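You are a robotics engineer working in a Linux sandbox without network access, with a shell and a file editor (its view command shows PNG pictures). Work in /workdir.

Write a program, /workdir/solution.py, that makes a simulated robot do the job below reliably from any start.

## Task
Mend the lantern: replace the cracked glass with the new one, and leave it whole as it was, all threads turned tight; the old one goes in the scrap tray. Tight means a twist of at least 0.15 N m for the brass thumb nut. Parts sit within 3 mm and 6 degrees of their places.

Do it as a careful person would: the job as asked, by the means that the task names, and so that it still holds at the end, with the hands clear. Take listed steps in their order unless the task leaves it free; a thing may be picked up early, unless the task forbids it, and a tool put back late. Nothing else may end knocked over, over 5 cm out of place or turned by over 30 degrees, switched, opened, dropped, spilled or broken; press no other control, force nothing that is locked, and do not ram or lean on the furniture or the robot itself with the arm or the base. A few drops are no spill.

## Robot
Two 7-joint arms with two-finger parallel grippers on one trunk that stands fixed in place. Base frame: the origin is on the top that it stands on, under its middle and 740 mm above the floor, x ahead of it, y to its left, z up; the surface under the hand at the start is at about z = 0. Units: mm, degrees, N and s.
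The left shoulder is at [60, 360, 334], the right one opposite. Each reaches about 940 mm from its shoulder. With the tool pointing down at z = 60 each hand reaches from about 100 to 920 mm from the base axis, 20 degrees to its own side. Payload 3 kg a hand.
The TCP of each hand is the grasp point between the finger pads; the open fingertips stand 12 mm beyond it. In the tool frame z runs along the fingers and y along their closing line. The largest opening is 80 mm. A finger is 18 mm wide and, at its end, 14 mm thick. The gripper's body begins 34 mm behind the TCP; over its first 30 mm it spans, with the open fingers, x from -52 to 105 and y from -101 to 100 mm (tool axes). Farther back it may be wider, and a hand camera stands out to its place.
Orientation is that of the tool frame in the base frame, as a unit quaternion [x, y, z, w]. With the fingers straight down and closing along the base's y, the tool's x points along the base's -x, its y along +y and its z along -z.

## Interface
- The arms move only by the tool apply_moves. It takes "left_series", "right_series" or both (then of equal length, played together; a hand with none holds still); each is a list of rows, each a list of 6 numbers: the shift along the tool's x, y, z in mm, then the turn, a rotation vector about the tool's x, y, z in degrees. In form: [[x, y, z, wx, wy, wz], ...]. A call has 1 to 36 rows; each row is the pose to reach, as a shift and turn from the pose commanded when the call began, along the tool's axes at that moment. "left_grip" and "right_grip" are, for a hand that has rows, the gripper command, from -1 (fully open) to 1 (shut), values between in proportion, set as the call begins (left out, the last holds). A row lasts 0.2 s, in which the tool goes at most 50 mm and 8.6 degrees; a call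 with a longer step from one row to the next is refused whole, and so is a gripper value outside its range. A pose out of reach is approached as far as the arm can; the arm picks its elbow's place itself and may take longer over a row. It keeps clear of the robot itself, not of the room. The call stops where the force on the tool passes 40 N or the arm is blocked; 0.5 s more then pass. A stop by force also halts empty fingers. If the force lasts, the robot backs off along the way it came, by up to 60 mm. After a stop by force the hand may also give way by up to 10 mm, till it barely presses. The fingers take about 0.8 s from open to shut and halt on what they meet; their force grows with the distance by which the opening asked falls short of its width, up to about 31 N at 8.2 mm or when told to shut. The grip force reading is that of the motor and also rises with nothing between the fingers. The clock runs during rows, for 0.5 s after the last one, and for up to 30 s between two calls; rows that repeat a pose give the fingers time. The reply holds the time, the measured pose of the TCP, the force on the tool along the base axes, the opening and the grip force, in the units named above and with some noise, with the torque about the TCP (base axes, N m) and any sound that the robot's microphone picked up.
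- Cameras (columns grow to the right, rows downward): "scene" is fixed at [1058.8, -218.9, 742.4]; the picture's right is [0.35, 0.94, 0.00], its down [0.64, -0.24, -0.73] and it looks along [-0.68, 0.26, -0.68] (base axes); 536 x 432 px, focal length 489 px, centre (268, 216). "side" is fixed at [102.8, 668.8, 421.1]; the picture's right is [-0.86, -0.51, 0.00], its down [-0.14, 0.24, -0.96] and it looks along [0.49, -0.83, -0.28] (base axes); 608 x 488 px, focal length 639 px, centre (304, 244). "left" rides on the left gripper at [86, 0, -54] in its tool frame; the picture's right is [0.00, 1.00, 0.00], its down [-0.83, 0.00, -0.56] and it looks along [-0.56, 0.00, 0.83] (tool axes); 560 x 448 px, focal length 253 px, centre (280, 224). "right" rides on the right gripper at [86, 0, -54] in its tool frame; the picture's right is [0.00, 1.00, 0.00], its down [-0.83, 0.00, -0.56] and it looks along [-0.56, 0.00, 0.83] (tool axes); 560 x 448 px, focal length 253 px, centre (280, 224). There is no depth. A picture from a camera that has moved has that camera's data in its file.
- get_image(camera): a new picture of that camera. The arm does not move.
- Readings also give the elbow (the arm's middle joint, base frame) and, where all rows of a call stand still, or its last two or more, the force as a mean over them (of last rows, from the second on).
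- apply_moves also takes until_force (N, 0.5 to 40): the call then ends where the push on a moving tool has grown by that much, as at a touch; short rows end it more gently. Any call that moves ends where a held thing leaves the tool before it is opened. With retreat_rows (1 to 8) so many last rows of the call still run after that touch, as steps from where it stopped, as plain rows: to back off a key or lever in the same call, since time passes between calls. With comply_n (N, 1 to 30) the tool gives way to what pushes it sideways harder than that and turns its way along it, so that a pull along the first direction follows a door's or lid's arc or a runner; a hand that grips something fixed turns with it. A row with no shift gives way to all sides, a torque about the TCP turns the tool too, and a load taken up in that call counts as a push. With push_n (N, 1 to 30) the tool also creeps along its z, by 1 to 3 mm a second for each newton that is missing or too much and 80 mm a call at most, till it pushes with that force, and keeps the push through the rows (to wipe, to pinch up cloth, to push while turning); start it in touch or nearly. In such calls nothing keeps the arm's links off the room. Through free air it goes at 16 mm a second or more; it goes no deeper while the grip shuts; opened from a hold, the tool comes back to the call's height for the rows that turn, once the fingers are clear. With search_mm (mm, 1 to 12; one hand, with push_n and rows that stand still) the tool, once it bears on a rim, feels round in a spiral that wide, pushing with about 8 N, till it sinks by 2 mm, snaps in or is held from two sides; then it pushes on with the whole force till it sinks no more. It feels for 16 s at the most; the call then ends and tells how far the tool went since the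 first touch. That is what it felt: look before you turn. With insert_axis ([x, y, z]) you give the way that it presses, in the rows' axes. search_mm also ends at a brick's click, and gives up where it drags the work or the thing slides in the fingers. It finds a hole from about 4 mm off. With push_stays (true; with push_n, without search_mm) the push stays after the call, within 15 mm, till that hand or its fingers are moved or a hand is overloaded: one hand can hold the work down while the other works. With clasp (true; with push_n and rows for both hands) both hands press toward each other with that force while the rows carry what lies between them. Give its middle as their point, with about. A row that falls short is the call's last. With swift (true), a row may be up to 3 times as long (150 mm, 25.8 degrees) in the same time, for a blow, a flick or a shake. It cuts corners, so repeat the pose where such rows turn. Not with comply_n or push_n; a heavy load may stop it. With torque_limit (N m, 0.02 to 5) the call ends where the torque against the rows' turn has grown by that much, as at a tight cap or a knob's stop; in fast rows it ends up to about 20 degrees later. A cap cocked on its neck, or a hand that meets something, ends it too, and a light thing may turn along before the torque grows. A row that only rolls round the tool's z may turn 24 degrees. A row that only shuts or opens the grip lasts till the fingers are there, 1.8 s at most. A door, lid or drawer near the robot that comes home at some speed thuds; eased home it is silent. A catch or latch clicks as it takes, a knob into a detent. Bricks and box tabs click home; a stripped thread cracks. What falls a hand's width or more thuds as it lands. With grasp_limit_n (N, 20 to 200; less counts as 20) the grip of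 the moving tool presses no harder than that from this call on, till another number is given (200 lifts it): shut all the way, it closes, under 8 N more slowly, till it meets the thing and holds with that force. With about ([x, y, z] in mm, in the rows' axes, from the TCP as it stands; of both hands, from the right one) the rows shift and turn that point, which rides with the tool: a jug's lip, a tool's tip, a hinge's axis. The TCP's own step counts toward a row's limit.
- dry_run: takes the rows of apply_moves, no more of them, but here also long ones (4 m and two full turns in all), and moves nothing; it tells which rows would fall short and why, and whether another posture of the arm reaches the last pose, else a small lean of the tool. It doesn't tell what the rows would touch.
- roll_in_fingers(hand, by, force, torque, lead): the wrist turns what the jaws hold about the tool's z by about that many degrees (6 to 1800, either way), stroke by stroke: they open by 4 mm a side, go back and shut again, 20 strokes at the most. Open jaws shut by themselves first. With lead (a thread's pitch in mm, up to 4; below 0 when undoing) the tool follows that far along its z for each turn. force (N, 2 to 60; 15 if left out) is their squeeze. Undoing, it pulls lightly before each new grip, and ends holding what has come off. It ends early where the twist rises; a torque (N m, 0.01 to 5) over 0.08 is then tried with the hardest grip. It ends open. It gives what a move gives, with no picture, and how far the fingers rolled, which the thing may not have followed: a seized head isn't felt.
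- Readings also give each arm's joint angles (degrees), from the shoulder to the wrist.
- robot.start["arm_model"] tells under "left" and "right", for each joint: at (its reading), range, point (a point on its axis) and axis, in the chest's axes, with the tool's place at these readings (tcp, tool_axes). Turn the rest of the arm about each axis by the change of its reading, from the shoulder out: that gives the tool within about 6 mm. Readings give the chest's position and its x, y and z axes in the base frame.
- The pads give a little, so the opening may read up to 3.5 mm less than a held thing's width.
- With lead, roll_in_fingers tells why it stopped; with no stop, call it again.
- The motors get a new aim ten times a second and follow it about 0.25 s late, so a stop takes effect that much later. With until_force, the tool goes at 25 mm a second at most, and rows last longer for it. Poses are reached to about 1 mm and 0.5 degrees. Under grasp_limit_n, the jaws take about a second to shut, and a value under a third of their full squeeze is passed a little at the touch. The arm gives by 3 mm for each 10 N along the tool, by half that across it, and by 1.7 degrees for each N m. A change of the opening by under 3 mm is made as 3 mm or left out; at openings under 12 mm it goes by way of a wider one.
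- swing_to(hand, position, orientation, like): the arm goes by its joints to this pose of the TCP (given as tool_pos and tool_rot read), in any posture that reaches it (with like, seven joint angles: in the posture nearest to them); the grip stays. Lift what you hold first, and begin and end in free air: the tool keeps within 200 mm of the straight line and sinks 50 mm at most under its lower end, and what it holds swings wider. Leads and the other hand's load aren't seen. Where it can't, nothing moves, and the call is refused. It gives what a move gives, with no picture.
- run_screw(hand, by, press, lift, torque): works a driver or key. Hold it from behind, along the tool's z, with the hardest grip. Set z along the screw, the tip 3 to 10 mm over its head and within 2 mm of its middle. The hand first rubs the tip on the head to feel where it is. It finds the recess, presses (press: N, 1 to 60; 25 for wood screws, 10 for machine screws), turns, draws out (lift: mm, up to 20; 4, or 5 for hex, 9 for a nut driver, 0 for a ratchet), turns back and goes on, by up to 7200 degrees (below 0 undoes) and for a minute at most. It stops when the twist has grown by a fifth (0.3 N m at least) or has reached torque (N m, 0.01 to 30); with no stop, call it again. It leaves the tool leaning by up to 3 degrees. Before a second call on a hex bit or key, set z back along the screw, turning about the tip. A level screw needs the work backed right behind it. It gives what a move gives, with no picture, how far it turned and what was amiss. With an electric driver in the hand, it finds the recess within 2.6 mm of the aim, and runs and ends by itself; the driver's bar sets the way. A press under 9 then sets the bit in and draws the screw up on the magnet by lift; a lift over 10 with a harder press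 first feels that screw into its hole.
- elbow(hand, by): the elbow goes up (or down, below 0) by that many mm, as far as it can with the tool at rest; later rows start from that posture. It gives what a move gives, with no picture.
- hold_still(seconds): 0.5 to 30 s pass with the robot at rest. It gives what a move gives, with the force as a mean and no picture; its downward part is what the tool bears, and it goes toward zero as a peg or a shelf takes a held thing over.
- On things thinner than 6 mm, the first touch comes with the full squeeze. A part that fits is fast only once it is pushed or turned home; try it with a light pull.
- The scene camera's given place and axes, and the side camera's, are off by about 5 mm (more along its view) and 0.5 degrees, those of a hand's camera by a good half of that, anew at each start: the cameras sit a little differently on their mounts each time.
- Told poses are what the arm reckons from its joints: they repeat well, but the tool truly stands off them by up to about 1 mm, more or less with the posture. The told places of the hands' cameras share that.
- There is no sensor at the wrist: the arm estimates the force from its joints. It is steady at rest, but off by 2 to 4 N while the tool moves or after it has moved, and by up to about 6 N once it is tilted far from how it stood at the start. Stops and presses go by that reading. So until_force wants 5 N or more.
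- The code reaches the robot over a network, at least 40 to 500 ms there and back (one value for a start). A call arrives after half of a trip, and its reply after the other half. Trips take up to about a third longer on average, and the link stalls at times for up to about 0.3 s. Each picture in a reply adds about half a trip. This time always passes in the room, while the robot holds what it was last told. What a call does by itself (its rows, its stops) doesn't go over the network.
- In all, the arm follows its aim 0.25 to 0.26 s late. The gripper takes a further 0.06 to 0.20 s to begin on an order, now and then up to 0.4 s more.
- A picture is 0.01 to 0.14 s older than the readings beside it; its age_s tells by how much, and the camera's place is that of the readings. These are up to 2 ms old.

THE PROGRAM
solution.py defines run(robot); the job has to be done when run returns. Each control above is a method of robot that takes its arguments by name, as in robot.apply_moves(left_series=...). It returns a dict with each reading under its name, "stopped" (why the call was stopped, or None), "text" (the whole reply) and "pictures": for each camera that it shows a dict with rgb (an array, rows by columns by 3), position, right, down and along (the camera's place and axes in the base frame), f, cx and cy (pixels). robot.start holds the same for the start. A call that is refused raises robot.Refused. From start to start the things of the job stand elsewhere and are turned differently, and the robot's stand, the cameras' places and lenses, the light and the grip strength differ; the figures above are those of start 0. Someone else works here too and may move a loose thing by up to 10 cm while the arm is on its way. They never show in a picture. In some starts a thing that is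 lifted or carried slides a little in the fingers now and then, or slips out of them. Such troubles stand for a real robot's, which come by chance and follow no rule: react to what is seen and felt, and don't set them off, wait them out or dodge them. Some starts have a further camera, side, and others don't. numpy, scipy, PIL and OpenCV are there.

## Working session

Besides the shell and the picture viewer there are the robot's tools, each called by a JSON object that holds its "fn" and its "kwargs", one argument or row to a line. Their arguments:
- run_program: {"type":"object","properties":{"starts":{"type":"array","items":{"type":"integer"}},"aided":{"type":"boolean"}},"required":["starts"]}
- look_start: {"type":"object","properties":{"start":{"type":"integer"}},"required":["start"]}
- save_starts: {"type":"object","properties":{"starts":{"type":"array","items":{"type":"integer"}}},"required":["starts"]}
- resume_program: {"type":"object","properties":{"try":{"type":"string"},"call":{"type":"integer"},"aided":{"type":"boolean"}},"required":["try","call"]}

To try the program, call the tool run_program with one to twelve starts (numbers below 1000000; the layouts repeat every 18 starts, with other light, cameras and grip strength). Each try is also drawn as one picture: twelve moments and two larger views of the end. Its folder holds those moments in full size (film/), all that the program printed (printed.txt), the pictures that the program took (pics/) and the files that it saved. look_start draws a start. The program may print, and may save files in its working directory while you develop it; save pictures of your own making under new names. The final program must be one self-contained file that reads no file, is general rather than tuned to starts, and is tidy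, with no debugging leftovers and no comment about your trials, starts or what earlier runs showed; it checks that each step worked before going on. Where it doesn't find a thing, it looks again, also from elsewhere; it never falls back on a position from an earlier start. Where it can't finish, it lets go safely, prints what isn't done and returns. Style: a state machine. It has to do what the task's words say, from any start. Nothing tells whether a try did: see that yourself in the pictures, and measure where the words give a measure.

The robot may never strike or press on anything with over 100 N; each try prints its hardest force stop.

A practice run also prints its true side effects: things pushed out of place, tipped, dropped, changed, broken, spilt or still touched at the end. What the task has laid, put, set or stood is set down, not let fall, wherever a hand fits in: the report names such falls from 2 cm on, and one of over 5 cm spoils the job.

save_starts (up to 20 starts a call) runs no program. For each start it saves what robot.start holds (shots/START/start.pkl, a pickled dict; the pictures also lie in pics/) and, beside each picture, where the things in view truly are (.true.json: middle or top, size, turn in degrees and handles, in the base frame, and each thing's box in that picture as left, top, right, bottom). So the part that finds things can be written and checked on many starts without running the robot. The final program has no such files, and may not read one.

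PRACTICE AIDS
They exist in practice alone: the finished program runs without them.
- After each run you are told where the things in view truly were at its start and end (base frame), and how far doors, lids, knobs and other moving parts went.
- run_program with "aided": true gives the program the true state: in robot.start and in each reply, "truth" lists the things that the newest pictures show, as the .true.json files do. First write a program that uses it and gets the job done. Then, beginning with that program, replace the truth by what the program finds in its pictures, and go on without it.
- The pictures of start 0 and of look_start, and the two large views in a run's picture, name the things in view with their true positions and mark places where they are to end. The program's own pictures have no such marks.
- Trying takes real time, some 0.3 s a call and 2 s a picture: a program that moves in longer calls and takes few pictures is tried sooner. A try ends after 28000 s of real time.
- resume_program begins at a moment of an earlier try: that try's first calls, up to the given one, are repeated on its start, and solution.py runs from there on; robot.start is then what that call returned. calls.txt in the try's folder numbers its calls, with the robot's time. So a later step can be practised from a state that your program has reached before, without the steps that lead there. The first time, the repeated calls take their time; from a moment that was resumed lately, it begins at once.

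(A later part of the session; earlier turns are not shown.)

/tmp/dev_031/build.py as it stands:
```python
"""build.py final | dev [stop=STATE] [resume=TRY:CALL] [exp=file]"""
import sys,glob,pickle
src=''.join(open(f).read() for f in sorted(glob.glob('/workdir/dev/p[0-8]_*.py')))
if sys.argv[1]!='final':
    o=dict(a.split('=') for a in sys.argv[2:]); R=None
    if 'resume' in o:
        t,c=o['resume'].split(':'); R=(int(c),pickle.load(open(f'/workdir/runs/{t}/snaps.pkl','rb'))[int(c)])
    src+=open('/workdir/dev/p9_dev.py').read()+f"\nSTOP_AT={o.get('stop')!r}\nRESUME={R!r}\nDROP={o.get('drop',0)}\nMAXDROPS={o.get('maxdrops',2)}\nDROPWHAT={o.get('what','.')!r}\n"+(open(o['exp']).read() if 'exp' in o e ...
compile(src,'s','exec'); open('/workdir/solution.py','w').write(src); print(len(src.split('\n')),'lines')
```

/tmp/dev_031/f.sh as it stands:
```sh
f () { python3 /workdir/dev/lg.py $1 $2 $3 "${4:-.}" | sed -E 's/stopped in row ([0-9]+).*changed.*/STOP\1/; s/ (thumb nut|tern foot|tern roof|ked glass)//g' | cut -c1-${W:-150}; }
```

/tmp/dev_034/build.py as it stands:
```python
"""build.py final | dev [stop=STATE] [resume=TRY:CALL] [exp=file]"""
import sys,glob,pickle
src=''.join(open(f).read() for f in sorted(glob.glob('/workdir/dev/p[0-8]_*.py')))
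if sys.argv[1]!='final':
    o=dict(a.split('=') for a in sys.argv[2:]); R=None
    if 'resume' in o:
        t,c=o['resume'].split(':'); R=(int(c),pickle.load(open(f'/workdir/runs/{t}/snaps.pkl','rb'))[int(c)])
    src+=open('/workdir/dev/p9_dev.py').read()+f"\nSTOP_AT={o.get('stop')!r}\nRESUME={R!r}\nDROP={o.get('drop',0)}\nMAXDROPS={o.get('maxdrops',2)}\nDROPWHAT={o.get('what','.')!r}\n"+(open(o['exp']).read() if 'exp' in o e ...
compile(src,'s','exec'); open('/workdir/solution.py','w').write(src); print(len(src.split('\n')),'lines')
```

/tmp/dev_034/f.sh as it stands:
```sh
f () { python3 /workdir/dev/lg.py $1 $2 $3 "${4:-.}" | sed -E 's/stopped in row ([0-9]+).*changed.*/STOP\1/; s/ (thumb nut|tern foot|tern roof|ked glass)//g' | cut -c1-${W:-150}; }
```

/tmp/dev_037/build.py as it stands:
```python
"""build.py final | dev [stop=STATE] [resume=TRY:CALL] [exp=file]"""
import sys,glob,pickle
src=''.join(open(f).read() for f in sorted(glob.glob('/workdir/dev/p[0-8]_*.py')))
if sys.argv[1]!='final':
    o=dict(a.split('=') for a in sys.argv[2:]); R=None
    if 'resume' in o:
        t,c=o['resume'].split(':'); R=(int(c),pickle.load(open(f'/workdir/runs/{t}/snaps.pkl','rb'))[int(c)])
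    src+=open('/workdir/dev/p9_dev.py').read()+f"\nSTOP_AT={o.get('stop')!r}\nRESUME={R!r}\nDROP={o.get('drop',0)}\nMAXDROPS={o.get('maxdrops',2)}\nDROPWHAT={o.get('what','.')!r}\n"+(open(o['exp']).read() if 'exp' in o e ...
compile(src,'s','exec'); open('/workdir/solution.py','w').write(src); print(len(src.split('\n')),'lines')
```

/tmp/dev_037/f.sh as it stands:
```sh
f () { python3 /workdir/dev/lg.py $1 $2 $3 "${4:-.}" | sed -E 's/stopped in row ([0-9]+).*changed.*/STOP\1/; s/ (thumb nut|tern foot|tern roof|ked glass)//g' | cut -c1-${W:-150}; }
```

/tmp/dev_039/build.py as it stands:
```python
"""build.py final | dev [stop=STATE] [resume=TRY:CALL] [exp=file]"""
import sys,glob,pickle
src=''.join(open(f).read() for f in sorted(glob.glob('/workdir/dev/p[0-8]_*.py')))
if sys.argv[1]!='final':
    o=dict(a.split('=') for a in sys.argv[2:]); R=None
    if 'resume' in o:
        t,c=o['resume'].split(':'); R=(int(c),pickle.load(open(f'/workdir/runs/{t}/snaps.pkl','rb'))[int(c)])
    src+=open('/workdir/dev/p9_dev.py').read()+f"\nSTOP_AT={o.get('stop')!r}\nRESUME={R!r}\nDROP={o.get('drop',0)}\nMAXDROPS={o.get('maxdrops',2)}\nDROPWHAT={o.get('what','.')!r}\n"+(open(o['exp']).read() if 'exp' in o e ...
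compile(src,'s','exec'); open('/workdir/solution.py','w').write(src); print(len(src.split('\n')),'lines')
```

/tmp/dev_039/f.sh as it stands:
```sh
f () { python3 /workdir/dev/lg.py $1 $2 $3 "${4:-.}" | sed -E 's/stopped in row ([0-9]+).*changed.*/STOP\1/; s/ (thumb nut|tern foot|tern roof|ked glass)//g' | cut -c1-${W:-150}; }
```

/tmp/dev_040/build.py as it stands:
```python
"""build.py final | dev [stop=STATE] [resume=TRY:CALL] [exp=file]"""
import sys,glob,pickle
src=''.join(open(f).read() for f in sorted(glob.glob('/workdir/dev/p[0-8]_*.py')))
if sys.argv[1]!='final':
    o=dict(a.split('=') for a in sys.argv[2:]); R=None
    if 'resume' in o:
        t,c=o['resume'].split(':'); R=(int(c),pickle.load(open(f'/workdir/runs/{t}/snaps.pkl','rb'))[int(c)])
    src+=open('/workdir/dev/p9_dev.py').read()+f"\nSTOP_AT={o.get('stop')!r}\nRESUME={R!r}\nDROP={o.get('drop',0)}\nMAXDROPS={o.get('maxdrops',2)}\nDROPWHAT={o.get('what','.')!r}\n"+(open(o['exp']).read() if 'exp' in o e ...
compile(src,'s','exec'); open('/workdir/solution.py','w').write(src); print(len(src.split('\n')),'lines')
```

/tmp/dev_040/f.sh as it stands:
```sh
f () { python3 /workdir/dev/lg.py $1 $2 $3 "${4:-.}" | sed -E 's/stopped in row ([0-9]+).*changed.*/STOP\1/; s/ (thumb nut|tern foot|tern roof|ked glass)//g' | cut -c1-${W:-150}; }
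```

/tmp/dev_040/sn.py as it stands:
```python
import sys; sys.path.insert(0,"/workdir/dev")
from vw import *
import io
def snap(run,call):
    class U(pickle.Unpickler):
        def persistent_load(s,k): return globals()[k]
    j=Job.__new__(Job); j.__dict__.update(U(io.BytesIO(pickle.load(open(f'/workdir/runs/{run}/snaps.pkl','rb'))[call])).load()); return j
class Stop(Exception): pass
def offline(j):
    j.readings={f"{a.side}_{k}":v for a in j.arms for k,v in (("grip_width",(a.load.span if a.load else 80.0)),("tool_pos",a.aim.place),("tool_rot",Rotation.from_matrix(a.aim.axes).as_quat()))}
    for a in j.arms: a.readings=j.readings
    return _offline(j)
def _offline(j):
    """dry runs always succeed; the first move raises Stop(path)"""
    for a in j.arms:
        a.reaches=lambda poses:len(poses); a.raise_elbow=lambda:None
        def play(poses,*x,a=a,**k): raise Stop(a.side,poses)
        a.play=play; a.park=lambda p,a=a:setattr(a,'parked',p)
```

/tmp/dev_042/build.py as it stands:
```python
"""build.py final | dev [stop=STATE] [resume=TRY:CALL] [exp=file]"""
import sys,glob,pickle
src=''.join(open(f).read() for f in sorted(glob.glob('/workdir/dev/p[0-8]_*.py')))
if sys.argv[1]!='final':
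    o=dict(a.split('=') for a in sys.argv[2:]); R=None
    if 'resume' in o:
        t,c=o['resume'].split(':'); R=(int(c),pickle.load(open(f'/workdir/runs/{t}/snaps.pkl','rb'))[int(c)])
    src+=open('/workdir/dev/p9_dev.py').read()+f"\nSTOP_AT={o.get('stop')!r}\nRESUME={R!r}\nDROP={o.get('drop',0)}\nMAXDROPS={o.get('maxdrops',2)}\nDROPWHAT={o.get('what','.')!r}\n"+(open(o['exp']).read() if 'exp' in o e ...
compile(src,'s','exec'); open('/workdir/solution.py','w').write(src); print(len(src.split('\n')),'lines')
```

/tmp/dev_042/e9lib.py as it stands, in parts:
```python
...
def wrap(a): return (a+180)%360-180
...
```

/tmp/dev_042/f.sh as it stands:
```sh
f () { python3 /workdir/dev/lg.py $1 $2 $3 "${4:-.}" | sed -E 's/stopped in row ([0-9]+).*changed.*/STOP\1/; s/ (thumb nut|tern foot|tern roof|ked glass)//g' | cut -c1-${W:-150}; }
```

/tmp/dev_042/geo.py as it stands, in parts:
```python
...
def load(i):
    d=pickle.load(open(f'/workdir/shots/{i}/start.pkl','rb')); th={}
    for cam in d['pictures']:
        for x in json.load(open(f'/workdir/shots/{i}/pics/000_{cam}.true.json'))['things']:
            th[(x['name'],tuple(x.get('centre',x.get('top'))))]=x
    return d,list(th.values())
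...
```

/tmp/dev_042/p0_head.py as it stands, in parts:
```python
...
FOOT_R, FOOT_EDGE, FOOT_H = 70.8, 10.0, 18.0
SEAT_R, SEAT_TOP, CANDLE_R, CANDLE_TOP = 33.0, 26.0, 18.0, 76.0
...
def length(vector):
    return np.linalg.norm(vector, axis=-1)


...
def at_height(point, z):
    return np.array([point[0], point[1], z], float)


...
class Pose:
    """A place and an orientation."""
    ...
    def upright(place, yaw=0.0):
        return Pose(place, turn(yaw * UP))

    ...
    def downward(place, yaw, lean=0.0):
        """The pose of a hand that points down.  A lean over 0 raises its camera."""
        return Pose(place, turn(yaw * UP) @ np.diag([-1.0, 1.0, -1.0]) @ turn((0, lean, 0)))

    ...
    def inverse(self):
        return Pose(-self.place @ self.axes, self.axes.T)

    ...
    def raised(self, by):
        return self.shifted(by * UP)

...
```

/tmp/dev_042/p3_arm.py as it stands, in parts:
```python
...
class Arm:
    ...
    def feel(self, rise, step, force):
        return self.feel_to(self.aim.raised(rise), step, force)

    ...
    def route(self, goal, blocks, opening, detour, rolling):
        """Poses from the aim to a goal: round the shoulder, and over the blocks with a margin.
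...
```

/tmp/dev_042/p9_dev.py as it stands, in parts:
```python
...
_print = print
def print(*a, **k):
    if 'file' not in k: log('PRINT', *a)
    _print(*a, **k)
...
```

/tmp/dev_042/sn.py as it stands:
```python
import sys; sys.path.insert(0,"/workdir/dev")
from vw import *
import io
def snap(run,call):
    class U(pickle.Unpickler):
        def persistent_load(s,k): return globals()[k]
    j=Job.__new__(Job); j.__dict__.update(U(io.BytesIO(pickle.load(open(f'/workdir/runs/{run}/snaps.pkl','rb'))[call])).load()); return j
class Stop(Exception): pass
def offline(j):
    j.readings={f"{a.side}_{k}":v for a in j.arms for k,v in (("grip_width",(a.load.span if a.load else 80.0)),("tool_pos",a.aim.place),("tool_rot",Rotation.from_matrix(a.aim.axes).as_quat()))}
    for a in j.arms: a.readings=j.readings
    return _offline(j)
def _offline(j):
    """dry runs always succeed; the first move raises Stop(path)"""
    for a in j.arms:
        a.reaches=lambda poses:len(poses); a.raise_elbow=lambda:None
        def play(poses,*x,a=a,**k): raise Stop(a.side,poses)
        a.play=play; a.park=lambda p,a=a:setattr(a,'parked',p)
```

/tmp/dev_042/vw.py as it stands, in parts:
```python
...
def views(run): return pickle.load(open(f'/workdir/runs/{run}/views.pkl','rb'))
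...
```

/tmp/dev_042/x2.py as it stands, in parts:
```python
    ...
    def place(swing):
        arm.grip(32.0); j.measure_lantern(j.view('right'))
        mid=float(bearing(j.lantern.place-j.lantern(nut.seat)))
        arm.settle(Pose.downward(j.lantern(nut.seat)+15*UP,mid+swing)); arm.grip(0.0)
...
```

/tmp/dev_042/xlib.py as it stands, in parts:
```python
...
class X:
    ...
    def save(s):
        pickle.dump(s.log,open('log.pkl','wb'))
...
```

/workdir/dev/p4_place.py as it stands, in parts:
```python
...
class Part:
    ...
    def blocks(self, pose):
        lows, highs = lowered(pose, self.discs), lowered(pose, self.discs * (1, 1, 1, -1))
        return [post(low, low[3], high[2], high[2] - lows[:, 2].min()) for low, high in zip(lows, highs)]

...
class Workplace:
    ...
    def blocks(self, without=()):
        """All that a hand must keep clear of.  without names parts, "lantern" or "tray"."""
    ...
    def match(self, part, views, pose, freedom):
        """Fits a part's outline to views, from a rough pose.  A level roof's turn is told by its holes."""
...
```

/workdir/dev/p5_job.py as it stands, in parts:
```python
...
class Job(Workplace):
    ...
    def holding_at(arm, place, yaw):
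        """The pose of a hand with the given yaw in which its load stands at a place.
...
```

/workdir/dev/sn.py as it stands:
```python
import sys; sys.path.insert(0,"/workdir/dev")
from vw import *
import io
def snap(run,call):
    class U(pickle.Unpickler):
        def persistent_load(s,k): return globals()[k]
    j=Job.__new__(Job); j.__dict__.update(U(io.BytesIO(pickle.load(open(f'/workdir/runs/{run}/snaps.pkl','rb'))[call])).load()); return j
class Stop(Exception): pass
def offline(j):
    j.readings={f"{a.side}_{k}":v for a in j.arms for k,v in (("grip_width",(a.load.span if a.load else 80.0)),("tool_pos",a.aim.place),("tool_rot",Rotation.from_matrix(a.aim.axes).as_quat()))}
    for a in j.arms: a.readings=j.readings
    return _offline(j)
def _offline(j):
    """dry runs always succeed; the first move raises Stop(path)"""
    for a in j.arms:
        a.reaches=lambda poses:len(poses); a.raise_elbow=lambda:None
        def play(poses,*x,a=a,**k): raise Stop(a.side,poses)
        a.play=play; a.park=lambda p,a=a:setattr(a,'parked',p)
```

```bash
cd /workdir; cat > /tmp/x11.py <<'EOF'
def experiment(j):
    r=j.robot
    for k in ('right_tool_pos','right_elbow','left_elbow','right_joint angles','left_joint angles','right_contact_force'): _print(k, j.readings[k])
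    _print(j.readings.get('text'))
    for c in ('scene','side','right','left'):
        try: r.get_image(camera=c)
        except Exception as e: _print(c,e)
    a=j.arms[0]; a.aim=a.pose
    for i in range(2):
        a.feel(-12,2.0,20.0); _print(j.readings['text'])
EOF
python3 dev/build.py dev resume=043_start205:654 exp=/tmp/x11.py
```

```text
2467 lines
```

{"fn": "resume_program", "kwargs": {
  "try": "043_start205",
  "call": 654,
  "aided": true
}}

```text
start 205: the program ran to its end; ended at 809 s after 6 calls; force stops 1, the hardest at 47 N; side effects: lantern glass is still touched; lantern leaflet is still touched; picture: runs/044_start205/film.png
truly, at the start (base frame, mm): glass middle [23.0, 198.0, 55.0], turned -44.0 degrees; lantern roof middle [247.0, 318.0, 161.0], turned -135.0 degrees; brass thumb nut middle [286.0, 357.0, 137.0], turned -135.0 degrees; brass thumb nut middle [209.0, 279.0, 137.0], turned -135.0 degrees; cracked glass middle [247.0, 318.0, 73.0], turned -135.0 degrees; lantern scrap top [337.0, 510.0, 4.0], turned -150.0 degrees; leaflet middle [470.0, 137.0, 133.0], turned -149.0 degrees; scrap tray middle [337.0, 510.0, 18.0], turned -150.0 degrees
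truly, at the end (base frame, mm): glass middle [386.0, 170.0, 218.0], turned 69.0 degrees; lantern roof middle [425.0, -130.0, 33.0], turned 148.0 degrees; brass thumb nut middle [208.0, -43.0, 6.0], turned 67.0 degrees; brass thumb nut middle [306.0, -136.0, 6.0], turned -74.0 degrees; cracked glass middle [338.0, 511.0, 59.0], turned -168.0 degrees; lantern scrap top [337.0, 510.0, 4.0], turned -150.0 degrees; leaflet middle [415.0, 245.0, 156.0], turned -162.0 degrees; lantern foot middle [247.0, 316.0, 71.0], turned -132.0 degrees; scrap tray middle [337.0, 510.0, 18.0], turned -150.0 degrees
0.2, 0.6, -0.1]
time_s: 802.9
left_tool_pos: [547.1, 246.3, 699.9]
left_tool_rot: [0.113, 0.994, 0.001, -0.001]
left_contact_force: [0.0, 1.2, 0.6]
left_wrist_torque: [-0.03, -0.11, -0.09]
left_grip_width: 75.2
left_grasp_force: 0.0
left_joint angles: [6.9, 9.0, 7.9, 49.0, -1.6, 122.1, 0.9]
left_elbow: [188.0, 332.8, 633.0]
right_tool_pos: [361.3, 175.7, 282.0]
right_tool_rot: [0.96, -0.276, 0.005, -0.047]
right_contact_force: [-0.2, 0.6, -0.1]
right_wrist_torque: [0.05, -0.19, 0.05]
right_grip_width: 54.5
right_grasp_force: 32.2
right_joint angles: [26.6, 13.9, 35.8, 112.7, -9.7, 50.9, -80.9]
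right_elbow: [163.9, -254.1, 625.1]
right joints allow a turn about the tool's z of: [200.0, -150.0]
chest position: [-0.0, 0.0, 333.9]
chest axes: [[1.0, 0.0, 0.0], [0.0, 1.0, 0.0], [0.0, 0.0, 1.0]]
stops so far: 1, the hardest at 47 N
time_s: 806.9
left_tool_pos: [547.0, 246.2, 700.0]
left_tool_rot: [0.113, 0.994, 0.001, -0.001]
left_contact_force: [0.1, 1.0, 0.6]
left_wrist_torque: [-0.02, -0.1, -0.1]
left_grip_width: 75.2
left_grasp_force: 0.0
left_joint angles: [6.9, 9.0, 7.9, 49.0, -1.6, 122.1, 0.9]
left_elbow: [188.0, 332.8, 633.0]
right_tool_pos: [361.6, 175.8, 271.4]
right_tool_rot: [0.96, -0.276, 0.006, -0.053]
right_contact_force: [-0.5, -1.4, 4.3]
right_wrist_torque: [0.47, -0.28, -0.06]
right_grip_width: 54.5
right_grasp_force: 32.5
right_joint angles: [26.8, 14.6, 35.5, 113.7, -10.3, 48.8, -80.5]
right_elbow: [167.0, -252.1, 623.0]
right joints allow a turn about the tool's z of: [200.0, -150.0]
chest position: [-0.0, 0.0, 333.9]
chest axes: [[1.0, 0.0, 0.0], [0.0, 1.0, 0.0], [0.0, 0.0, 1.0]]
stops so far: 1, the hardest at 47 N
time_s: 809.0
left_tool_pos: [546.9, 246.1, 700.1]
left_tool_rot: [0.113, 0.994, 0.001, -0.001]
left_contact_force: [0.2, 0.9, 0.8]
left_wrist_torque: [-0.02, -0.09, -0.09]
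left_grip_width: 75.2
left_grasp_force: 0.0
left_joint angles: [6.9, 9.0, 7.9, 49.0, -1.6, 122.1, 0.9]
left_elbow: [188.0, 332.8, 633.0]
right_tool_pos: [362.1, 177.0, 269.2]
right_tool_rot: [0.958, -0.277, 0.01, -0.072]
right_contact_force: [-3.4, -5.5, 21.6]
right_wrist_torque: [1.24, -0.67, -0.07]
right_grip_width: 54.5
right_grasp_force: 31.6
right_joint angles: [26.4, 14.0, 35.6, 115.5, -10.3, 45.2, -80.4]
right_elbow: [164.8, -254.0, 625.0]
right joints allow a turn about the tool's z of: [200.0, -150.0]
chest position: [-0.1, -0.1, 333.9]
chest axes: [[1.0, 0.0, 0.0003], [0.0, 1.0, 0.0002], [-0.0003, -0.0002, 1.0]]
stops so far: 1, the hardest at 47 N
```

```bash
cd /workdir; ls runs/044_start205/pics | head; python3 - <<'EOF'
from PIL import Image; import glob
F=sorted(glob.glob('/workdir/runs/044_start205/pics/*.png'))[-4:]; print(F)
I=[Image.open(f).convert('RGB') for f in F]; W=Image.new('RGB',(1220,980))
for k,i in enumerate(I): W.paste(i,(610*(k%2),490*(k//2)))
W.save('/workdir/v/a.png')
EOF
```

```text
709_scene.json
709_scene.png
710_side.json
710_side.png
711_right.json
711_right.png
712_left.json
712_left.png
['/workdir/runs/044_start205/pics/709_scene.png', '/workdir/runs/044_start205/pics/710_side.png', '/workdir/runs/044_start205/pics/711_right.png', '/workdir/runs/044_start205/pics/712_left.png']
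```

View /workdir/v/a.png

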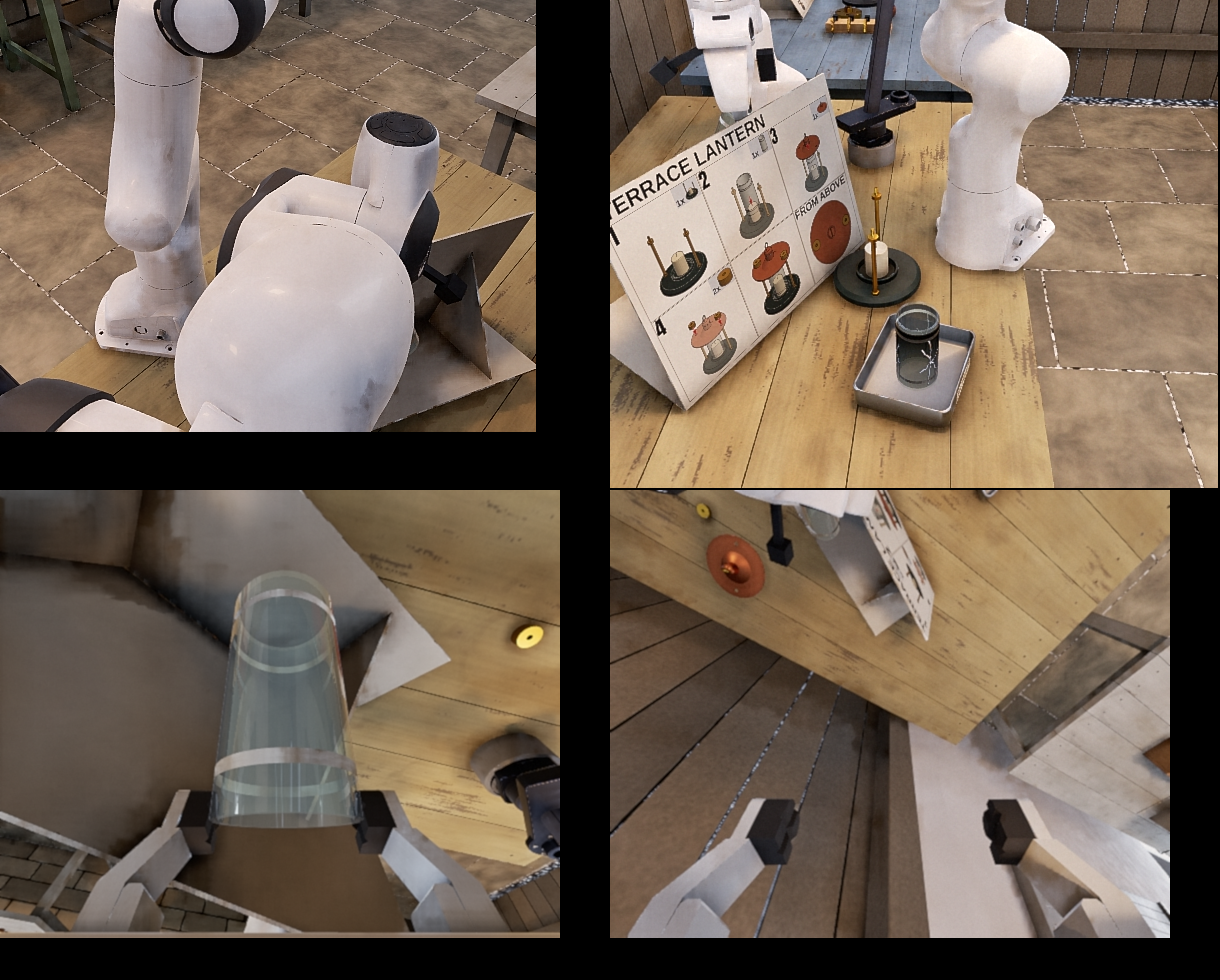

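```bash
cd /workdir; grep -n "def find_leaflet" -A 42 dev/p2_find.py; cat > /tmp/t4.py <<'EOF'
import sys; sys.path.insert(0,"/workdir/dev")
from sn import *
import os,re
for d in sorted(os.listdir('/workdir/runs')):
    m=re.match(r'(\d+)_start(\d+)',d)
    if m and os.path.exists(f'/workdir/runs/{d}/snaps.pkl') and int(m[1])>=40:
        V=views(d)
        if not(V and V[0]['state'] and V[0]['state'][0]=='SURVEY'): continue
        T=[x for v in V[:12] for x in v['truth'] or [] if x['name']=='leaflet']
        S=pickle.load(open(f'/workdir/runs/{d}/snaps.pkl','rb')); calls=sorted(S)
        js=[snap(d,c) for c in calls[1:3]]; j=js[0] if js[0].surveyed else js[1]
        if not T or not j.leaflet: print(d,'none',bool(T)); continue
        t=Pose.upright(at_height(T[0]['centre'],0),T[0]['yaw']); e=t.inverse()*j.leaflet
        print(f"L{int(m[2])%18}:{m[2]} {e.place[0]:.0f},{e.place[1]:.0f},{wrap(e.yaw):.0f}"+('s' if 'side' in j.fixed else ''),end=' | ')
EOF
python3 /tmp/t4.py
```

```text
95:def find_leaflet(views, lantern, table):
96-    """The leaning sheet, by its white border and the table before it but not under it.  It faces along its own -y."""
97-    width, depth, height = LEAFLET_SIZE
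98-
99-    def face(across, up):
100-        across, up = np.broadcast_arrays(across, up)
101-        return np.stack([across * width / 2, (up - 0.5) * depth, up * height], -1)
102-
103-    along, rising = np.linspace(-0.9, 0.9, 8), np.linspace(0.1, 0.9, 5)
104-    inside = np.r_[face(along, 0.05), face(-0.93, rising), face(0.93, rising), face(along[::2], 0.5)]
105-    before = face(along, 0.0) - [0, 14, 0]
106-    beside = np.r_[face(-1.08, rising), face(1.08, rising)]
107-    under = rectangle(width / 2 - 12, depth / 2 - 12, 0, 8)
108-
109-    def score(places, yaw):
110-        spin = Pose.upright(np.zeros(3), yaw)
111-        fronts = [view for view in views if (view.eye().place - lantern.place) @ spin([0, -height, depth]) > 0]
112-        faces_lantern = (lantern.place - places) @ spin.axes[:, 1] < -depth / 2 - FOOT_R
113-        values = np.zeros(len(places))
114-        if fronts and faces_lantern.any():
115-            chosen = places[faces_lantern, None]
116-            white, seen = share(fronts, "is paper", chosen + spin(inside))
117-            values[faces_lantern] = ((white - 0.6 * share(fronts, "is paper", chosen + spin(beside))[0]).clip(0)
118-                                     * share(fronts, "is wood", chosen + spin(before))[0] * seen
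119-                                     * (1 - table.bare(chosen + spin(under)).mean(-1)) ** 2)
120-        return values
121-    return best_place(score, lantern.place, 420.0, 12.0, np.arange(0.0, 360.0, 5.0))
122-
123-
124-# A loose part is found by a cylinder, its body.  score(view, middles, axes) tells how well guesses at the
125-# body's middle and axis fit a view, and how much of each is in sight.  tilts are those to try, 0 first.
126-Body = namedtuple("Body", "radius height score tilts step")
127-
128-
129-def silhouette(view, middles, axes, radius, height):
130-    """Points inside the outlines of cylinders, and points close round them."""
131-    angles, gap = np.radians(np.arange(15.0, 360.0, 30.0))[:, None], 3.0 + radius / 8
132-    rays = unit(middles - view.eye().place)
133-    across = unit(np.cross(rays, axes))
134-    outward = across * np.cos(angles) + np.cross(rays, across) * np.sin(angles)
135-    along = dot(outward, axes)
136-    rim = height / 2 * (3 * along).clip(-1, 1) * axes + radius * unit(outward - along * axes)
137-    return (middles + np.concatenate([0.45 * rim, 0.85 * rim], 1),
L5:275 5,-22,0s | L7:277 -7,-25,-1s | L1:3025 -1,-25,2s | L7:403 -5,-20,-2s | L13:409 5,-26,-0s | L16:412 2,-28,-1s | L7:421 1,-26,0s | L17:431 -6,-21,-2s | L2:434 -5,-26,-2s | L7:439 1,-29,0s | L9:441 -5,-23,0s | L11:443 3,-25,0s | L7:277 -4,-24,-1s | L1:3025 -1,-25,2s | L7:403 -1,-22,-1s | L12:408 -4,-24,-1s | L14:410 -3,-29,0s | L15:411 -3,-27,0s | L4:418 3,-27,-0s | L7:421 -1,-26,0s | L12:426 -8,-21,-1s | L15:429 6,-27,0s | L7:439 0,-29,0s | L11:443 5,-24,0s | L7:151 1,-27,0s | L7:169 13,-24,0s | L7:187 1,-20,-1s | L7:205 -10,-25,0s | L7:223 7,-27,0s | L7:259 15,-26,0s | L7:277 -4,-24,-1s | L7:403 -4,-20,-2s | L7:421 -1,-27,0s | L7:439 0,-29,0s | L7:115 2,-24,-2s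 | L7:133 -4,-22,-1s | L7:151 0,-26,0s | L7:187 1,-20,-1s | L7:205 -10,-25,0s | L7:223 8,-27,0s | L7:259 -5,-24,-1s | L7:277 -8,-25,-1s | L7:421 -1,-27,0s | L7:97 -10,-27,-1s | 
```

```bash
cd /workdir; cat > /tmp/t5.py <<'EOF'
import sys; sys.path.insert(0,"/workdir/dev")
from sn import *
j=snap('043_start205',480); offline(j); a=j.main; blocks=j.blocks(); L=j.leaflet
def show(path):
    for i,p in enumerate(path):
        g=L.inverse()(p.place)
        if abs(g[0])<300 and -120<g[1]<200 and i%2==0: print('  ',i,p.place.round(),round(p.yaw),'local',g.round())
start=a.aim
for goal in (Pose.downward(np.array([410.3,-125.5,166.4]),33.7),):
  for d in a.DETOURS:
    path=a.route(goal,blocks,55,d,(0,1))
    if len(path)>72 and length(path[35].place-[205.5,-90.4,123.9])<15: print(d,len(path)); show(path)
a.aim=goal
goal=j.holding_at(a,j.lantern(j.new.seat),-154.1).raised(CANDLE_TOP+18-FOOT_H)
for d in a.DETOURS:
  for r in ((0,1),(0,.5),(.5,1)):
    path=a.route(goal,blocks,55,d,r)
    if len(path)>36 and length(path[35].place-[388,100,376])<15: print(d,r,len(path)); show(path)
EOF
python3 /tmp/t5.py; . dev/f.sh; W=170 f 043_start205 380 430 | grep -v -E "dry|fit" | cut -c1-100 | tail -22; python3 - <<'EOF'
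import pickle
for v in pickle.load(open('/workdir/runs/043_start205/views.pkl','rb')):
    t=[x for x in v['truth'] or [] if x['name']=='leaflet']
    if t and v['call']<720: print(v['call'],t[0]['centre'],t[0].get('tilt'),end='; ') if v['call']>380 else None
EOF
```

```text
(-180, 0) 83
   50 [ 287. -113.  126.] 34 local [296. 144. 126.]
   52 [ 295. -114.  144.] 34 local [290. 148. 144.]
   54 [ 295. -114.  180.] 34 local [290. 148. 180.]
   56 [ 295. -114.  198.] 34 local [290. 148. 198.]
   58 [ 310. -114.  198.] 34 local [277. 157. 198.]
   60 [ 310. -114.  226.] 34 local [277. 157. 226.]
   62 [ 310. -114.  239.] 34 local [277. 157. 239.]
   64 [ 327. -115.  239.] 34 local [263. 166. 239.]
   66 [ 345. -116.  239.] 34 local [249. 176. 239.]
   68 [ 363. -118.  239.] 34 local [234. 187. 239.]
   70 [ 381. -120.  239.] 34 local [219. 199. 239.]
(0, 0) (0, 0.5) 84
   10 [414. -94. 239.] 57 local [177. 193. 239.]
   12 [415. -72. 239.] 73 local [165. 175. 239.]
   14 [416. -50. 239.] 88 local [153. 156. 239.]
   16 [415. -39. 257.] -264 local [148. 147. 257.]
   18 [415. -39. 292.] -264 local [148. 147. 292.]
   20 [415. -39. 326.] -264 local [148. 147. 326.]
   22 [415. -39. 361.] -264 local [148. 147. 361.]
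   24 [415. -39. 378.] -264 local [148. 147. 378.]
   26 [413. -16. 378.] -248 local [138. 126. 378.]
   28 [411.   7. 378.] -233 local [128. 105. 378.]
   30 [407.  30. 378.] -217 local [119.  83. 378.]
   32 [401.  54. 378.] -202 local [112.  60. 378.]
   34 [395.  77. 378.] -186 local [105.  37. 378.]
   36 [387. 101. 378.] -174 local [100.  13. 378.]
   38 [387. 101. 365.] -174 local [100.  13. 365.]
   40 [382. 113. 365.] -173 local [ 97.   0. 365.]
   42 [382. 113. 344.] -173 local [ 97.   0. 344.]
   44 [378. 125. 344.] -172 local [ 95. -12. 344.]
   46 [378. 125. 323.] -172 local [ 95. -12. 323.]
   48 [373. 136. 323.] -171 local [ 93. -25. 323.]
   50 [373. 136. 302.] -171 local [ 93. -25. 302.]
   52 [367. 148. 302.] -170 local [ 92. -38. 302.]
   54 [367. 148. 280.] -170 local [ 92. -38. 280.]
   56 [362. 160. 280.] -169 local [ 91. -51. 280.]
   58 [362. 160. 258.] -169 local [ 91. -51. 258.]
   60 [356. 172. 258.] -168 local [ 90. -64. 258.]
   62 [356. 172. 235.] -168 local [ 90. -64. 235.]
   64 [349. 183. 235.] -167 local [ 89. -77. 235.]
   66 [349. 183. 213.] -167 local [ 89. -77. 213.]
   68 [343. 195. 213.] -166 local [ 89. -90. 213.]
   70 [343. 195. 190.] -166 local [ 89. -90. 190.]
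   72 [328. 218. 189.] -163 local [  89. -118.  189.]
[397] r 6 {'until_force': 7.0} [ 419.6 -125.7 47.7] y57.5 tilt0.6 e56 F[0.8, -1.1, -0.5] Tz0.08 w27.
[398] r 15 {'until_force': 6.0} [ 419.9 -126. 37.4] y57.5 tilt0.3 e59 F[-0.3, 1.6, 0.5] Tz0.15 w27.6
[399] r 1 G-0.1 [ 419.9 -126.1 37.4] y57.5 tilt0.3 e59 F[-0.6, 1.2, 2.7] Tz0.13 w47.6 g0.1 
[400] r 9 [ 418.9 -125.8 124.5] y57.5 tilt0.3 e17 F[-0.3, -0.5, -1.4] Tz-0.17 w47.6 g0.0 
[405] r 36 G-1.0 [248.3 316.7 188.4] y-154.6 tilt0.2 e94 F[0.7, -0.4, 2.1] Tz-0.13 w79.6 g0.0 
[406] r 1 G-1.0 [248.2 317. 188. ] y-154.1 tilt0.2 e94 F[-0.4, 0.0, 2.9] Tz-0.19 w79.6 g0.0 
[408] r 2 [248. 316.2 190.3] y-154.1 tilt0.2 e94 F[0.3, 1.0, 2.1] Tz-0.15 w79.6 g0.0 
[409] r 16 {'until_force': 7.0} [247.9 316.2 115.7] y-154.1 tilt0.2 e98 F[0.9, -0.7, 1.8] Tz0.14 w79
[411] r 2 [248.2 316.2 114.5] y-154.1 tilt0.4 e99 F[1.0, -0.9, 1.6] Tz-0.05 w79.6 g0.1 
[412] r 2 [247. 316.4 115.5] y-153.7 tilt0.2 e99 F[2.2, -1.7, 1.2] Tz-0.17 w79.6 g0.1 
[413] r 2 [248. 316.2 114.4] y-153.7 tilt0.2 e100 F[2.4, 0.2, 1.8] Tz-0.15 w79.6 g0.0 
[414] r 1 G1.0 [248.1 315.4 114.8] y-153.7 tilt0.2 e99 F[-0.1, -0.4, 0.7] Tz-0.01 w55.1 g33.3 
[415] r 15 {'until_force': 12.0} [248.1 315.3 183.4] y-153.7 tilt0.2 e96 F[0.9, 0.0, -0.5] Tz-0.1 w5
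[418] r 24 [368.1 267.8 121.4] y88.1 tilt0.1 e47 F[1.1, 0.6, -0.8] Tz0.02 w55.3 g33.5 
[420] r 2 [368.1 268.9 120.8] y88.1 tilt0.1 e46 F[0.8, 0.7, -1.1] Tz-0.05 w55.3 g32.8 
[421] r 5 {'until_force': 7.0} [368. 268.8 106.5] y88.1 tilt0.3 e48 F[-0.2, 1.4, 0.0] Tz0.05 w55.3 g
[422] r 15 {'until_force': 6.0} [367.4 269.2 96.7] y88.1 tilt0.1 e47 F[0.5, 0.2, 1.8] Tz-0.19 w55.3 
[423] r 1 G-0.8 [368.4 269.2 96.7] y88.1 tilt0.1 e48 F[0.8, -0.9, 1.5] Tz-0.18 w75.3 g0.1 
[424] r 8 [368. 268.6 169.8] y88.1 tilt0.1 e45 F[1.3, 1.6, 1.0] Tz-0.23 w75.3 g0.0 
[427] r 7 [368. 268.5 380. ] y88.1 tilt0.1 e32 F[-0.3, -0.2, 2.4] Tz-0.02 w75.3 g0.1 
[428] r 0 [ 475.2 -249.5 399.6] y14.7 tilt0.1 e-27 F[0.8, -0.1, 0.1] Tz0.16 w75.3 g0.0 
[430] l 25 G-1.0 [411.6 255.6 220. ] y53.4 tilt0.3 e28 F[0.2, 0.2, 2.2] Tz-0.12 w80.0 g0.0 
384 [470.0, 137.0, 133.0] 0; 390 [470.0, 137.0, 133.0] 0; 395 [470.0, 137.0, 133.0] 0; 401 [470.0, 137.0, 133.0] 0; 407 [470.0, 137.0, 133.0] 0; 410 [470.0, 137.0, 133.0] 0; 416 [470.0, 137.0, 133.0] 0; 419 [470.0, 137.0, 133.0] 0; 425 [470.0, 137.0, 133.0] 0; 431 [470.0, 137.0, 133.0] 0; 434 [470.0, 137.0, 133.0] 0; 437 [470.0, 137.0, 133.0] 0; 440 [470.0, 137.0, 133.0] 0; 445 [470.0, 137.0, 133.0] 0; 451 [470.0, 137.0, 133.0] 0; 454 [470.0, 137.0, 133.0] 0; 455 [470.0, 137.0, 133.0] 0; 461 [470.0, 137.0, 133.0] 0; 474 [470.0, 137.0, 133.0] 0; 480 [470.0, 137.0, 133.0] 0; 683 [397.0, 265.0, 55.0] 107; 690 [280.0, 43.0, 53.0] 108; 693 [283.0, 44.0, 46.0] 110; 698 [315.0, 47.0, 27.0] 120; 703 [315.0, 47.0, 27.0] 120; 706 [315.0, 47.0, 27.0] 120; 709 [315.0, 47.0, 27.0] 120; 718 [315.0, 47.0, 27.0] 120; 
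```

```bash
cd /workdir; . dev/f.sh; W=120 f 043_start205 481 488 dry; W=120 f 043_start205 497 504 dry; for s in 421 223 151 259 187 277 133 115 97; do grep -A400 "STATE SEAT_GLASS" runs/043_start$s/dev.txt | awk '/STATE/{n++} n==1 && / dry /{d++} n==1 && /   r /&&!p{p=1; l=$0} END{print d, substr(l,1,90)}'; grep -B3 -m1 "STATE SEAT_GLASS" runs/043_start$s/dev.txt | grep "   r " | tail -1 | cut -c1-90; done
```

```text
[481] dry r 8/36 at [ 44. 250. 214.] y60 roll32 to [248. 316. 104.] y-110 the other arm 
[482] dry r 15/36 at [158. 217. 113.] y-175 roll-104 to [248. 316. 104.] y-110 the robot's body 
[483] dry r 10/36 at [ 78. 240. 213.] y96 roll-7 to [248. 316. 104.] y-110 the other arm 
[484] dry r 2/36 at [ 69. 210. 113.] y46 roll43 to [248. 316. 104.] y-110 the robot's body 
[485] dry r 10/36 at [ 79. 169. 113.] y171 roll-83 to [248. 316. 104.] y-110 the robot's body 
[486] dry r 5/36 at [ 33. 224. 214.] y32 roll60 to [248. 316. 104.] y-110 the other arm 
[487] dry r 8/36 at [ 44. 250. 214.] y89 roll3 to [248. 316. 104.] y-110 the other arm 
[488] dry r 8/36 at [ 56. 225. 197.] y114 roll-24 to [248. 316. 104.] y-110 the other arm 
[497] dry r 11/36 at [ 84. 244. 213.] y89 roll-1 to [248. 316. 104.] y-154 the other arm 
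[498] dry r 7/36 at [ 38. 237. 214.] y49 roll43 to [248. 316. 104.] y-154 the other arm 
[499] dry r 19/36 at [166. 225. 184.] y159 roll-79 to [248. 316. 104.] y-154 the other arm 
[500] dry r 1/36 at [ 46. 204. 113.] y38 roll53 to [248. 316. 104.] y-154 the robot's body 
[501] dry r 10/36 at [ 61. 228. 213.] y108 roll-18 to [248. 316. 104.] y-154 the other arm 
[502] dry r 1/36 at [ 39. 212. 113.] y32 roll60 to [248. 316. 104.] y-154 the robot's body 
[503] dry r 13/36 at [ 95. 169. 113.] y177 roll-91 to [248. 316. 104.] y-154 the robot's body 
[504] dry r 5/36 at [ 33. 224. 214.] y32 roll60 to [248. 316. 104.] y-154 the other arm 
163 [627 t682.7]     r 36  [202.8 -90.6 126.3] y33.7 tilt0.5 e-55 F[-2.2, -0.7, -3.2] Tz-0.03 
[464 t681.0]     r 5 {'until_force': 12.0} [ 22.3 197.3 113. ] y33.7 tilt0.3 e85 F[-0.8, -
163 [654 t773.2]     r 36  [195.6 -83.2 177.4] y33.5 tilt0.1 e-77 F[0.3, 2.9, -1.4] Tz-0.07 w5
[491 t771.4]     r 5 {'until_force': 12.0} [ 22.2 198.4 112.5] y33.4 tilt0.4 e83 F[0.0, 2.
163 [621 t773.6]     r 36  [204.2 -89.5 126.3] y34.0 tilt0.2 e-53 F[0.3, 1.4, 0.3] Tz0.01 w54.
[458 t771.7]     r 5 {'until_force': 12.0} [ 22.  197.3 113.1] y34.0 tilt0.3 e85 F[0.3, 0.
163 [637 t643.1]     r 36  [185.  -65.4 126.5] y-254.5 tilt0.2 e-44 F[-0.2, 0.5, -1.9] Tz0.03 
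[474 t641.4]     r 5 {'until_force': 12.0} [ 24.5 196.8 112.8] y-254.5 tilt0.2 e81 F[-1.7,
163 [634 t568.5]     r 36  [196.2 -82.5 178. ] y33.9 tilt0.0 e-86 F[1.5, -0.2, -1.0] Tz0.02 w5
[471 t566.9]     r 5 {'until_force': 12.0} [ 22.9 198.1 112.7] y33.8 tilt0.5 e97 F[-1.8, -
155 [618 t599.0]     r 36  [203.5 -90.6 125. ] y69.6 tilt0.2 e-54 F[-1.0, -0.8, 0.3] Tz0.11 w5
[463 t597.4]     r 5 {'until_force': 12.0} [ 23.2 197.6 112.5] y69.6 tilt0.2 e86 F[0.7, -2
163 [657 t681.4]     r 36  [421.8 159.  312.5] y87.6 tilt0.1 e77 F[0.9, 1.9, -0.8] Tz-0.07 w55
[494 t679.7]     r 5 {'until_force': 12.0} [379.6 279.7 112.8] y87.6 tilt0.3 e98 F[1.1, 2.
163 [629 t585.0]     r 36  [204.  -91.1 124.3] y34.0 tilt0.2 e-63 F[0.3, 0.5, -1.2] Tz0.01 w54
[466 t583.5]     r 5 {'until_force': 12.0} [ 22.9 196.8 113.2] y33.8 tilt0.3 e96 F[-0.6, 1
163 [624 t636.4]     r 36  [183.5 -68.2 178.2] y33.7 tilt0.2 e-90 F[-0.2, 2.2, -2.1] Tz0.14 w5
[461 t634.8]     r 5 {'until_force': 12.0} [ 21.7 197.7 113.5] y33.8 tilt0.4 e94 F[0.6, -1
```

```bash
cd /workdir; . dev/f.sh; grep -E "fit NUT|TWIST" runs/043_start187/dev.txt | awk -F'[][ ]+' '{c=$2} c>930 && c<1280' | sed -E 's/^\[([0-9]+) .*\] \[ *([-0-9.]+) +([-0-9.]+) +([-0-9.]+) *\] y([-0-9.]+).*thumb nut \[2[0-9.]+, 2[0-9.]+, ([0-9.]+)\] y([-0-9.]+) t([0-9]+).*/z\4 L\5 T\6 y\7/; s/^.*TWIST/tw/' | cut -c1-40 | tr '\n' ';'; echo; W=160 f 043_start187 1116 1136 | sed -E "s/\{'torque_limit': 0.25\}/TL/; s/tilt[0-9.]+ e-?[0-9]+//" | grep -v fit; grep -E "TWIST" runs/043_start187/dev.txt | tail -22 | awk '{printf "%s ",$4}'
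```

```text
tw 0.0;z132. L-132.7 T138.0 y13.0;z131.9 L-133.2 T138.0 y-55.0;z131.6 L-133.0 T137.0 y-104.0;tw 0.03;z131.7 L-132.8 T137.0 y-107.0;tw 0.14;z131.6 L-132.7 T137.0 y-108.0;tw 0.16;z131.6 L-132.5 T137.0 y-108.0;tw 0.14;z131.8 L-132.6 T137.0 y-108.0;tw 0.14;z131.9 L-132.3 T137.0 y-109.0;tw 0.14;z132. L-132.3 T137.0 y-109.0;tw 0.13;z131.6 L-132.7 T137.0 y-109.0;tw 0.14;z131.9 L-132.5 T137.0 y-109.0;z131.6 L-133.2 T137.0 y-109.0;tw 0.16;z131.9 L-132.7 T137.0 y-109.0;tw 0.16;z131.7 L-132.2 T137.0 y-110.0;tw 0.16;z131.6 L-132.5 T137.0 y-110.0;tw 0.16;z131.7 L-132.5 T137.0 y-110.0;tw 0.18;z131.6 L-132.6 T137.0 y-110.0;tw 0.1;z131.7 L-132.3 T137.0 y-110.0;tw 0.14;z131.7 L-132.3 T137.0 y-110.0;tw 0.15;z131.8 L-132.6 T137.0 y-110.0;tw 0.16;z131.7 L-132.1 T137.0 y-110.0;tw 0.15;z131.5 L-131.9 T137.0 y-111.0;tw 0.17;z131.6 L-132.1 T137.0 y-111.0;tw 0.08;z131.6 L-132.3 T137.0 y-111.0;tw 0.15;z131.9 L-132.7 T137.0 y-111.0;tw 0.15;z131.4 L-132.1 T137.0 y-111.0;tw 0.18;z131.7 L-132.7 T137.0 y-111.0;tw 0.21;z0. L-112.3 T137.0 y-112.0;
[1116] r 1 G0.19 [221.7 274.1 151.1] y69.0  F[-1.4, 0.2, 0.9] Tz0.03 w31.9 g0.0 
[1118] r 2 [221.8 273.9 151. ] y82.0  F[-1.3, 0.1, -0.3] Tz-0.05 w31.9 g0.1 
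[1120] r 2 [221.7 273.9 152.1] y82.5  F[-1.7, 0.1, -0.8] Tz-0.09 w31.9 g0.0 
[1121] r 2 [221.7 273.9 151.5] y82.5  F[-1.1, -1.0, -0.6] Tz-0.12 w31.9 g0.0 
[1122] r 1 G1.0 [221.6 273.8 151.4] y82.5  F[-1.6, -1.2, -0.5] Tz-0.08 w23.2 g29.6 
[1123] r 9 TL [221.6 273.9 151.4] y81.2  F[-1.0, 0.6, -1.4] Tz-0.03 w23.5 g30.0 stopped in row 2 (right hand): the torque grew by
[1124] r 6 [221.7 273.9 151.4] y68.4  F[-2.7, 0.4, 0.2] Tz0.16 w23.8 g29.8 
[1125] r 1 G0.19 [221.7 273.9 151.4] y68.4  F[-3.0, 0.4, 0.0] Tz0.0 w31.9 g0.1 
[1125] TWIST 0.16 
[1126] r 1 G0.19 [221.7 273.9 151.4] y68.4  F[-3.0, 0.4, 0.0] Tz0.0 w31.9 g0.0 
[1128] r 2 [221.8 273.9 151.3] y82.2  F[-1.0, -0.5, 0.9] Tz-0.02 w31.9 g0.0 
[1130] r 2 [221.7 274. 151.3] y82.1  F[-0.4, -0.4, 2.3] Tz0.0 w31.9 g0.0 
[1131] r 1 G1.0 [221.7 274. 151.3] y82.1  F[-0.8, -0.5, 2.7] Tz-0.01 w23.5 g29.7 
[1132] r 9 TL [221.7 274. 151.3] y81.8  F[0.4, 1.4, 0.9] Tz0.17 w23.5 g30.1 stopped in row 2 (right hand): the torque grew by the
[1133] r 6 [221.8 274.2 151.3] y68.7  F[-0.1, -0.6, -1.2] Tz0.06 w23.8 g30.2 
[1134] r 1 G0.19 [221.8 274.2 151.3] y68.7  F[-0.3, -0.6, -1.3] Tz-0.1 w31.9 g0.1 
[1134] TWIST 0.16 
[1135] r 1 G0.19 [221.8 274.2 151.3] y68.7  F[-0.3, -0.6, -1.3] Tz-0.1 w31.9 g0.0 
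0.16 0.16 0.16 0.16 0.18 0.1 0.14 0.15 0.16 0.15 0.17 0.08 0.15 0.15 0.18 0.21 0.0 0.03 0.01 0.04 0.24 0.23 
```

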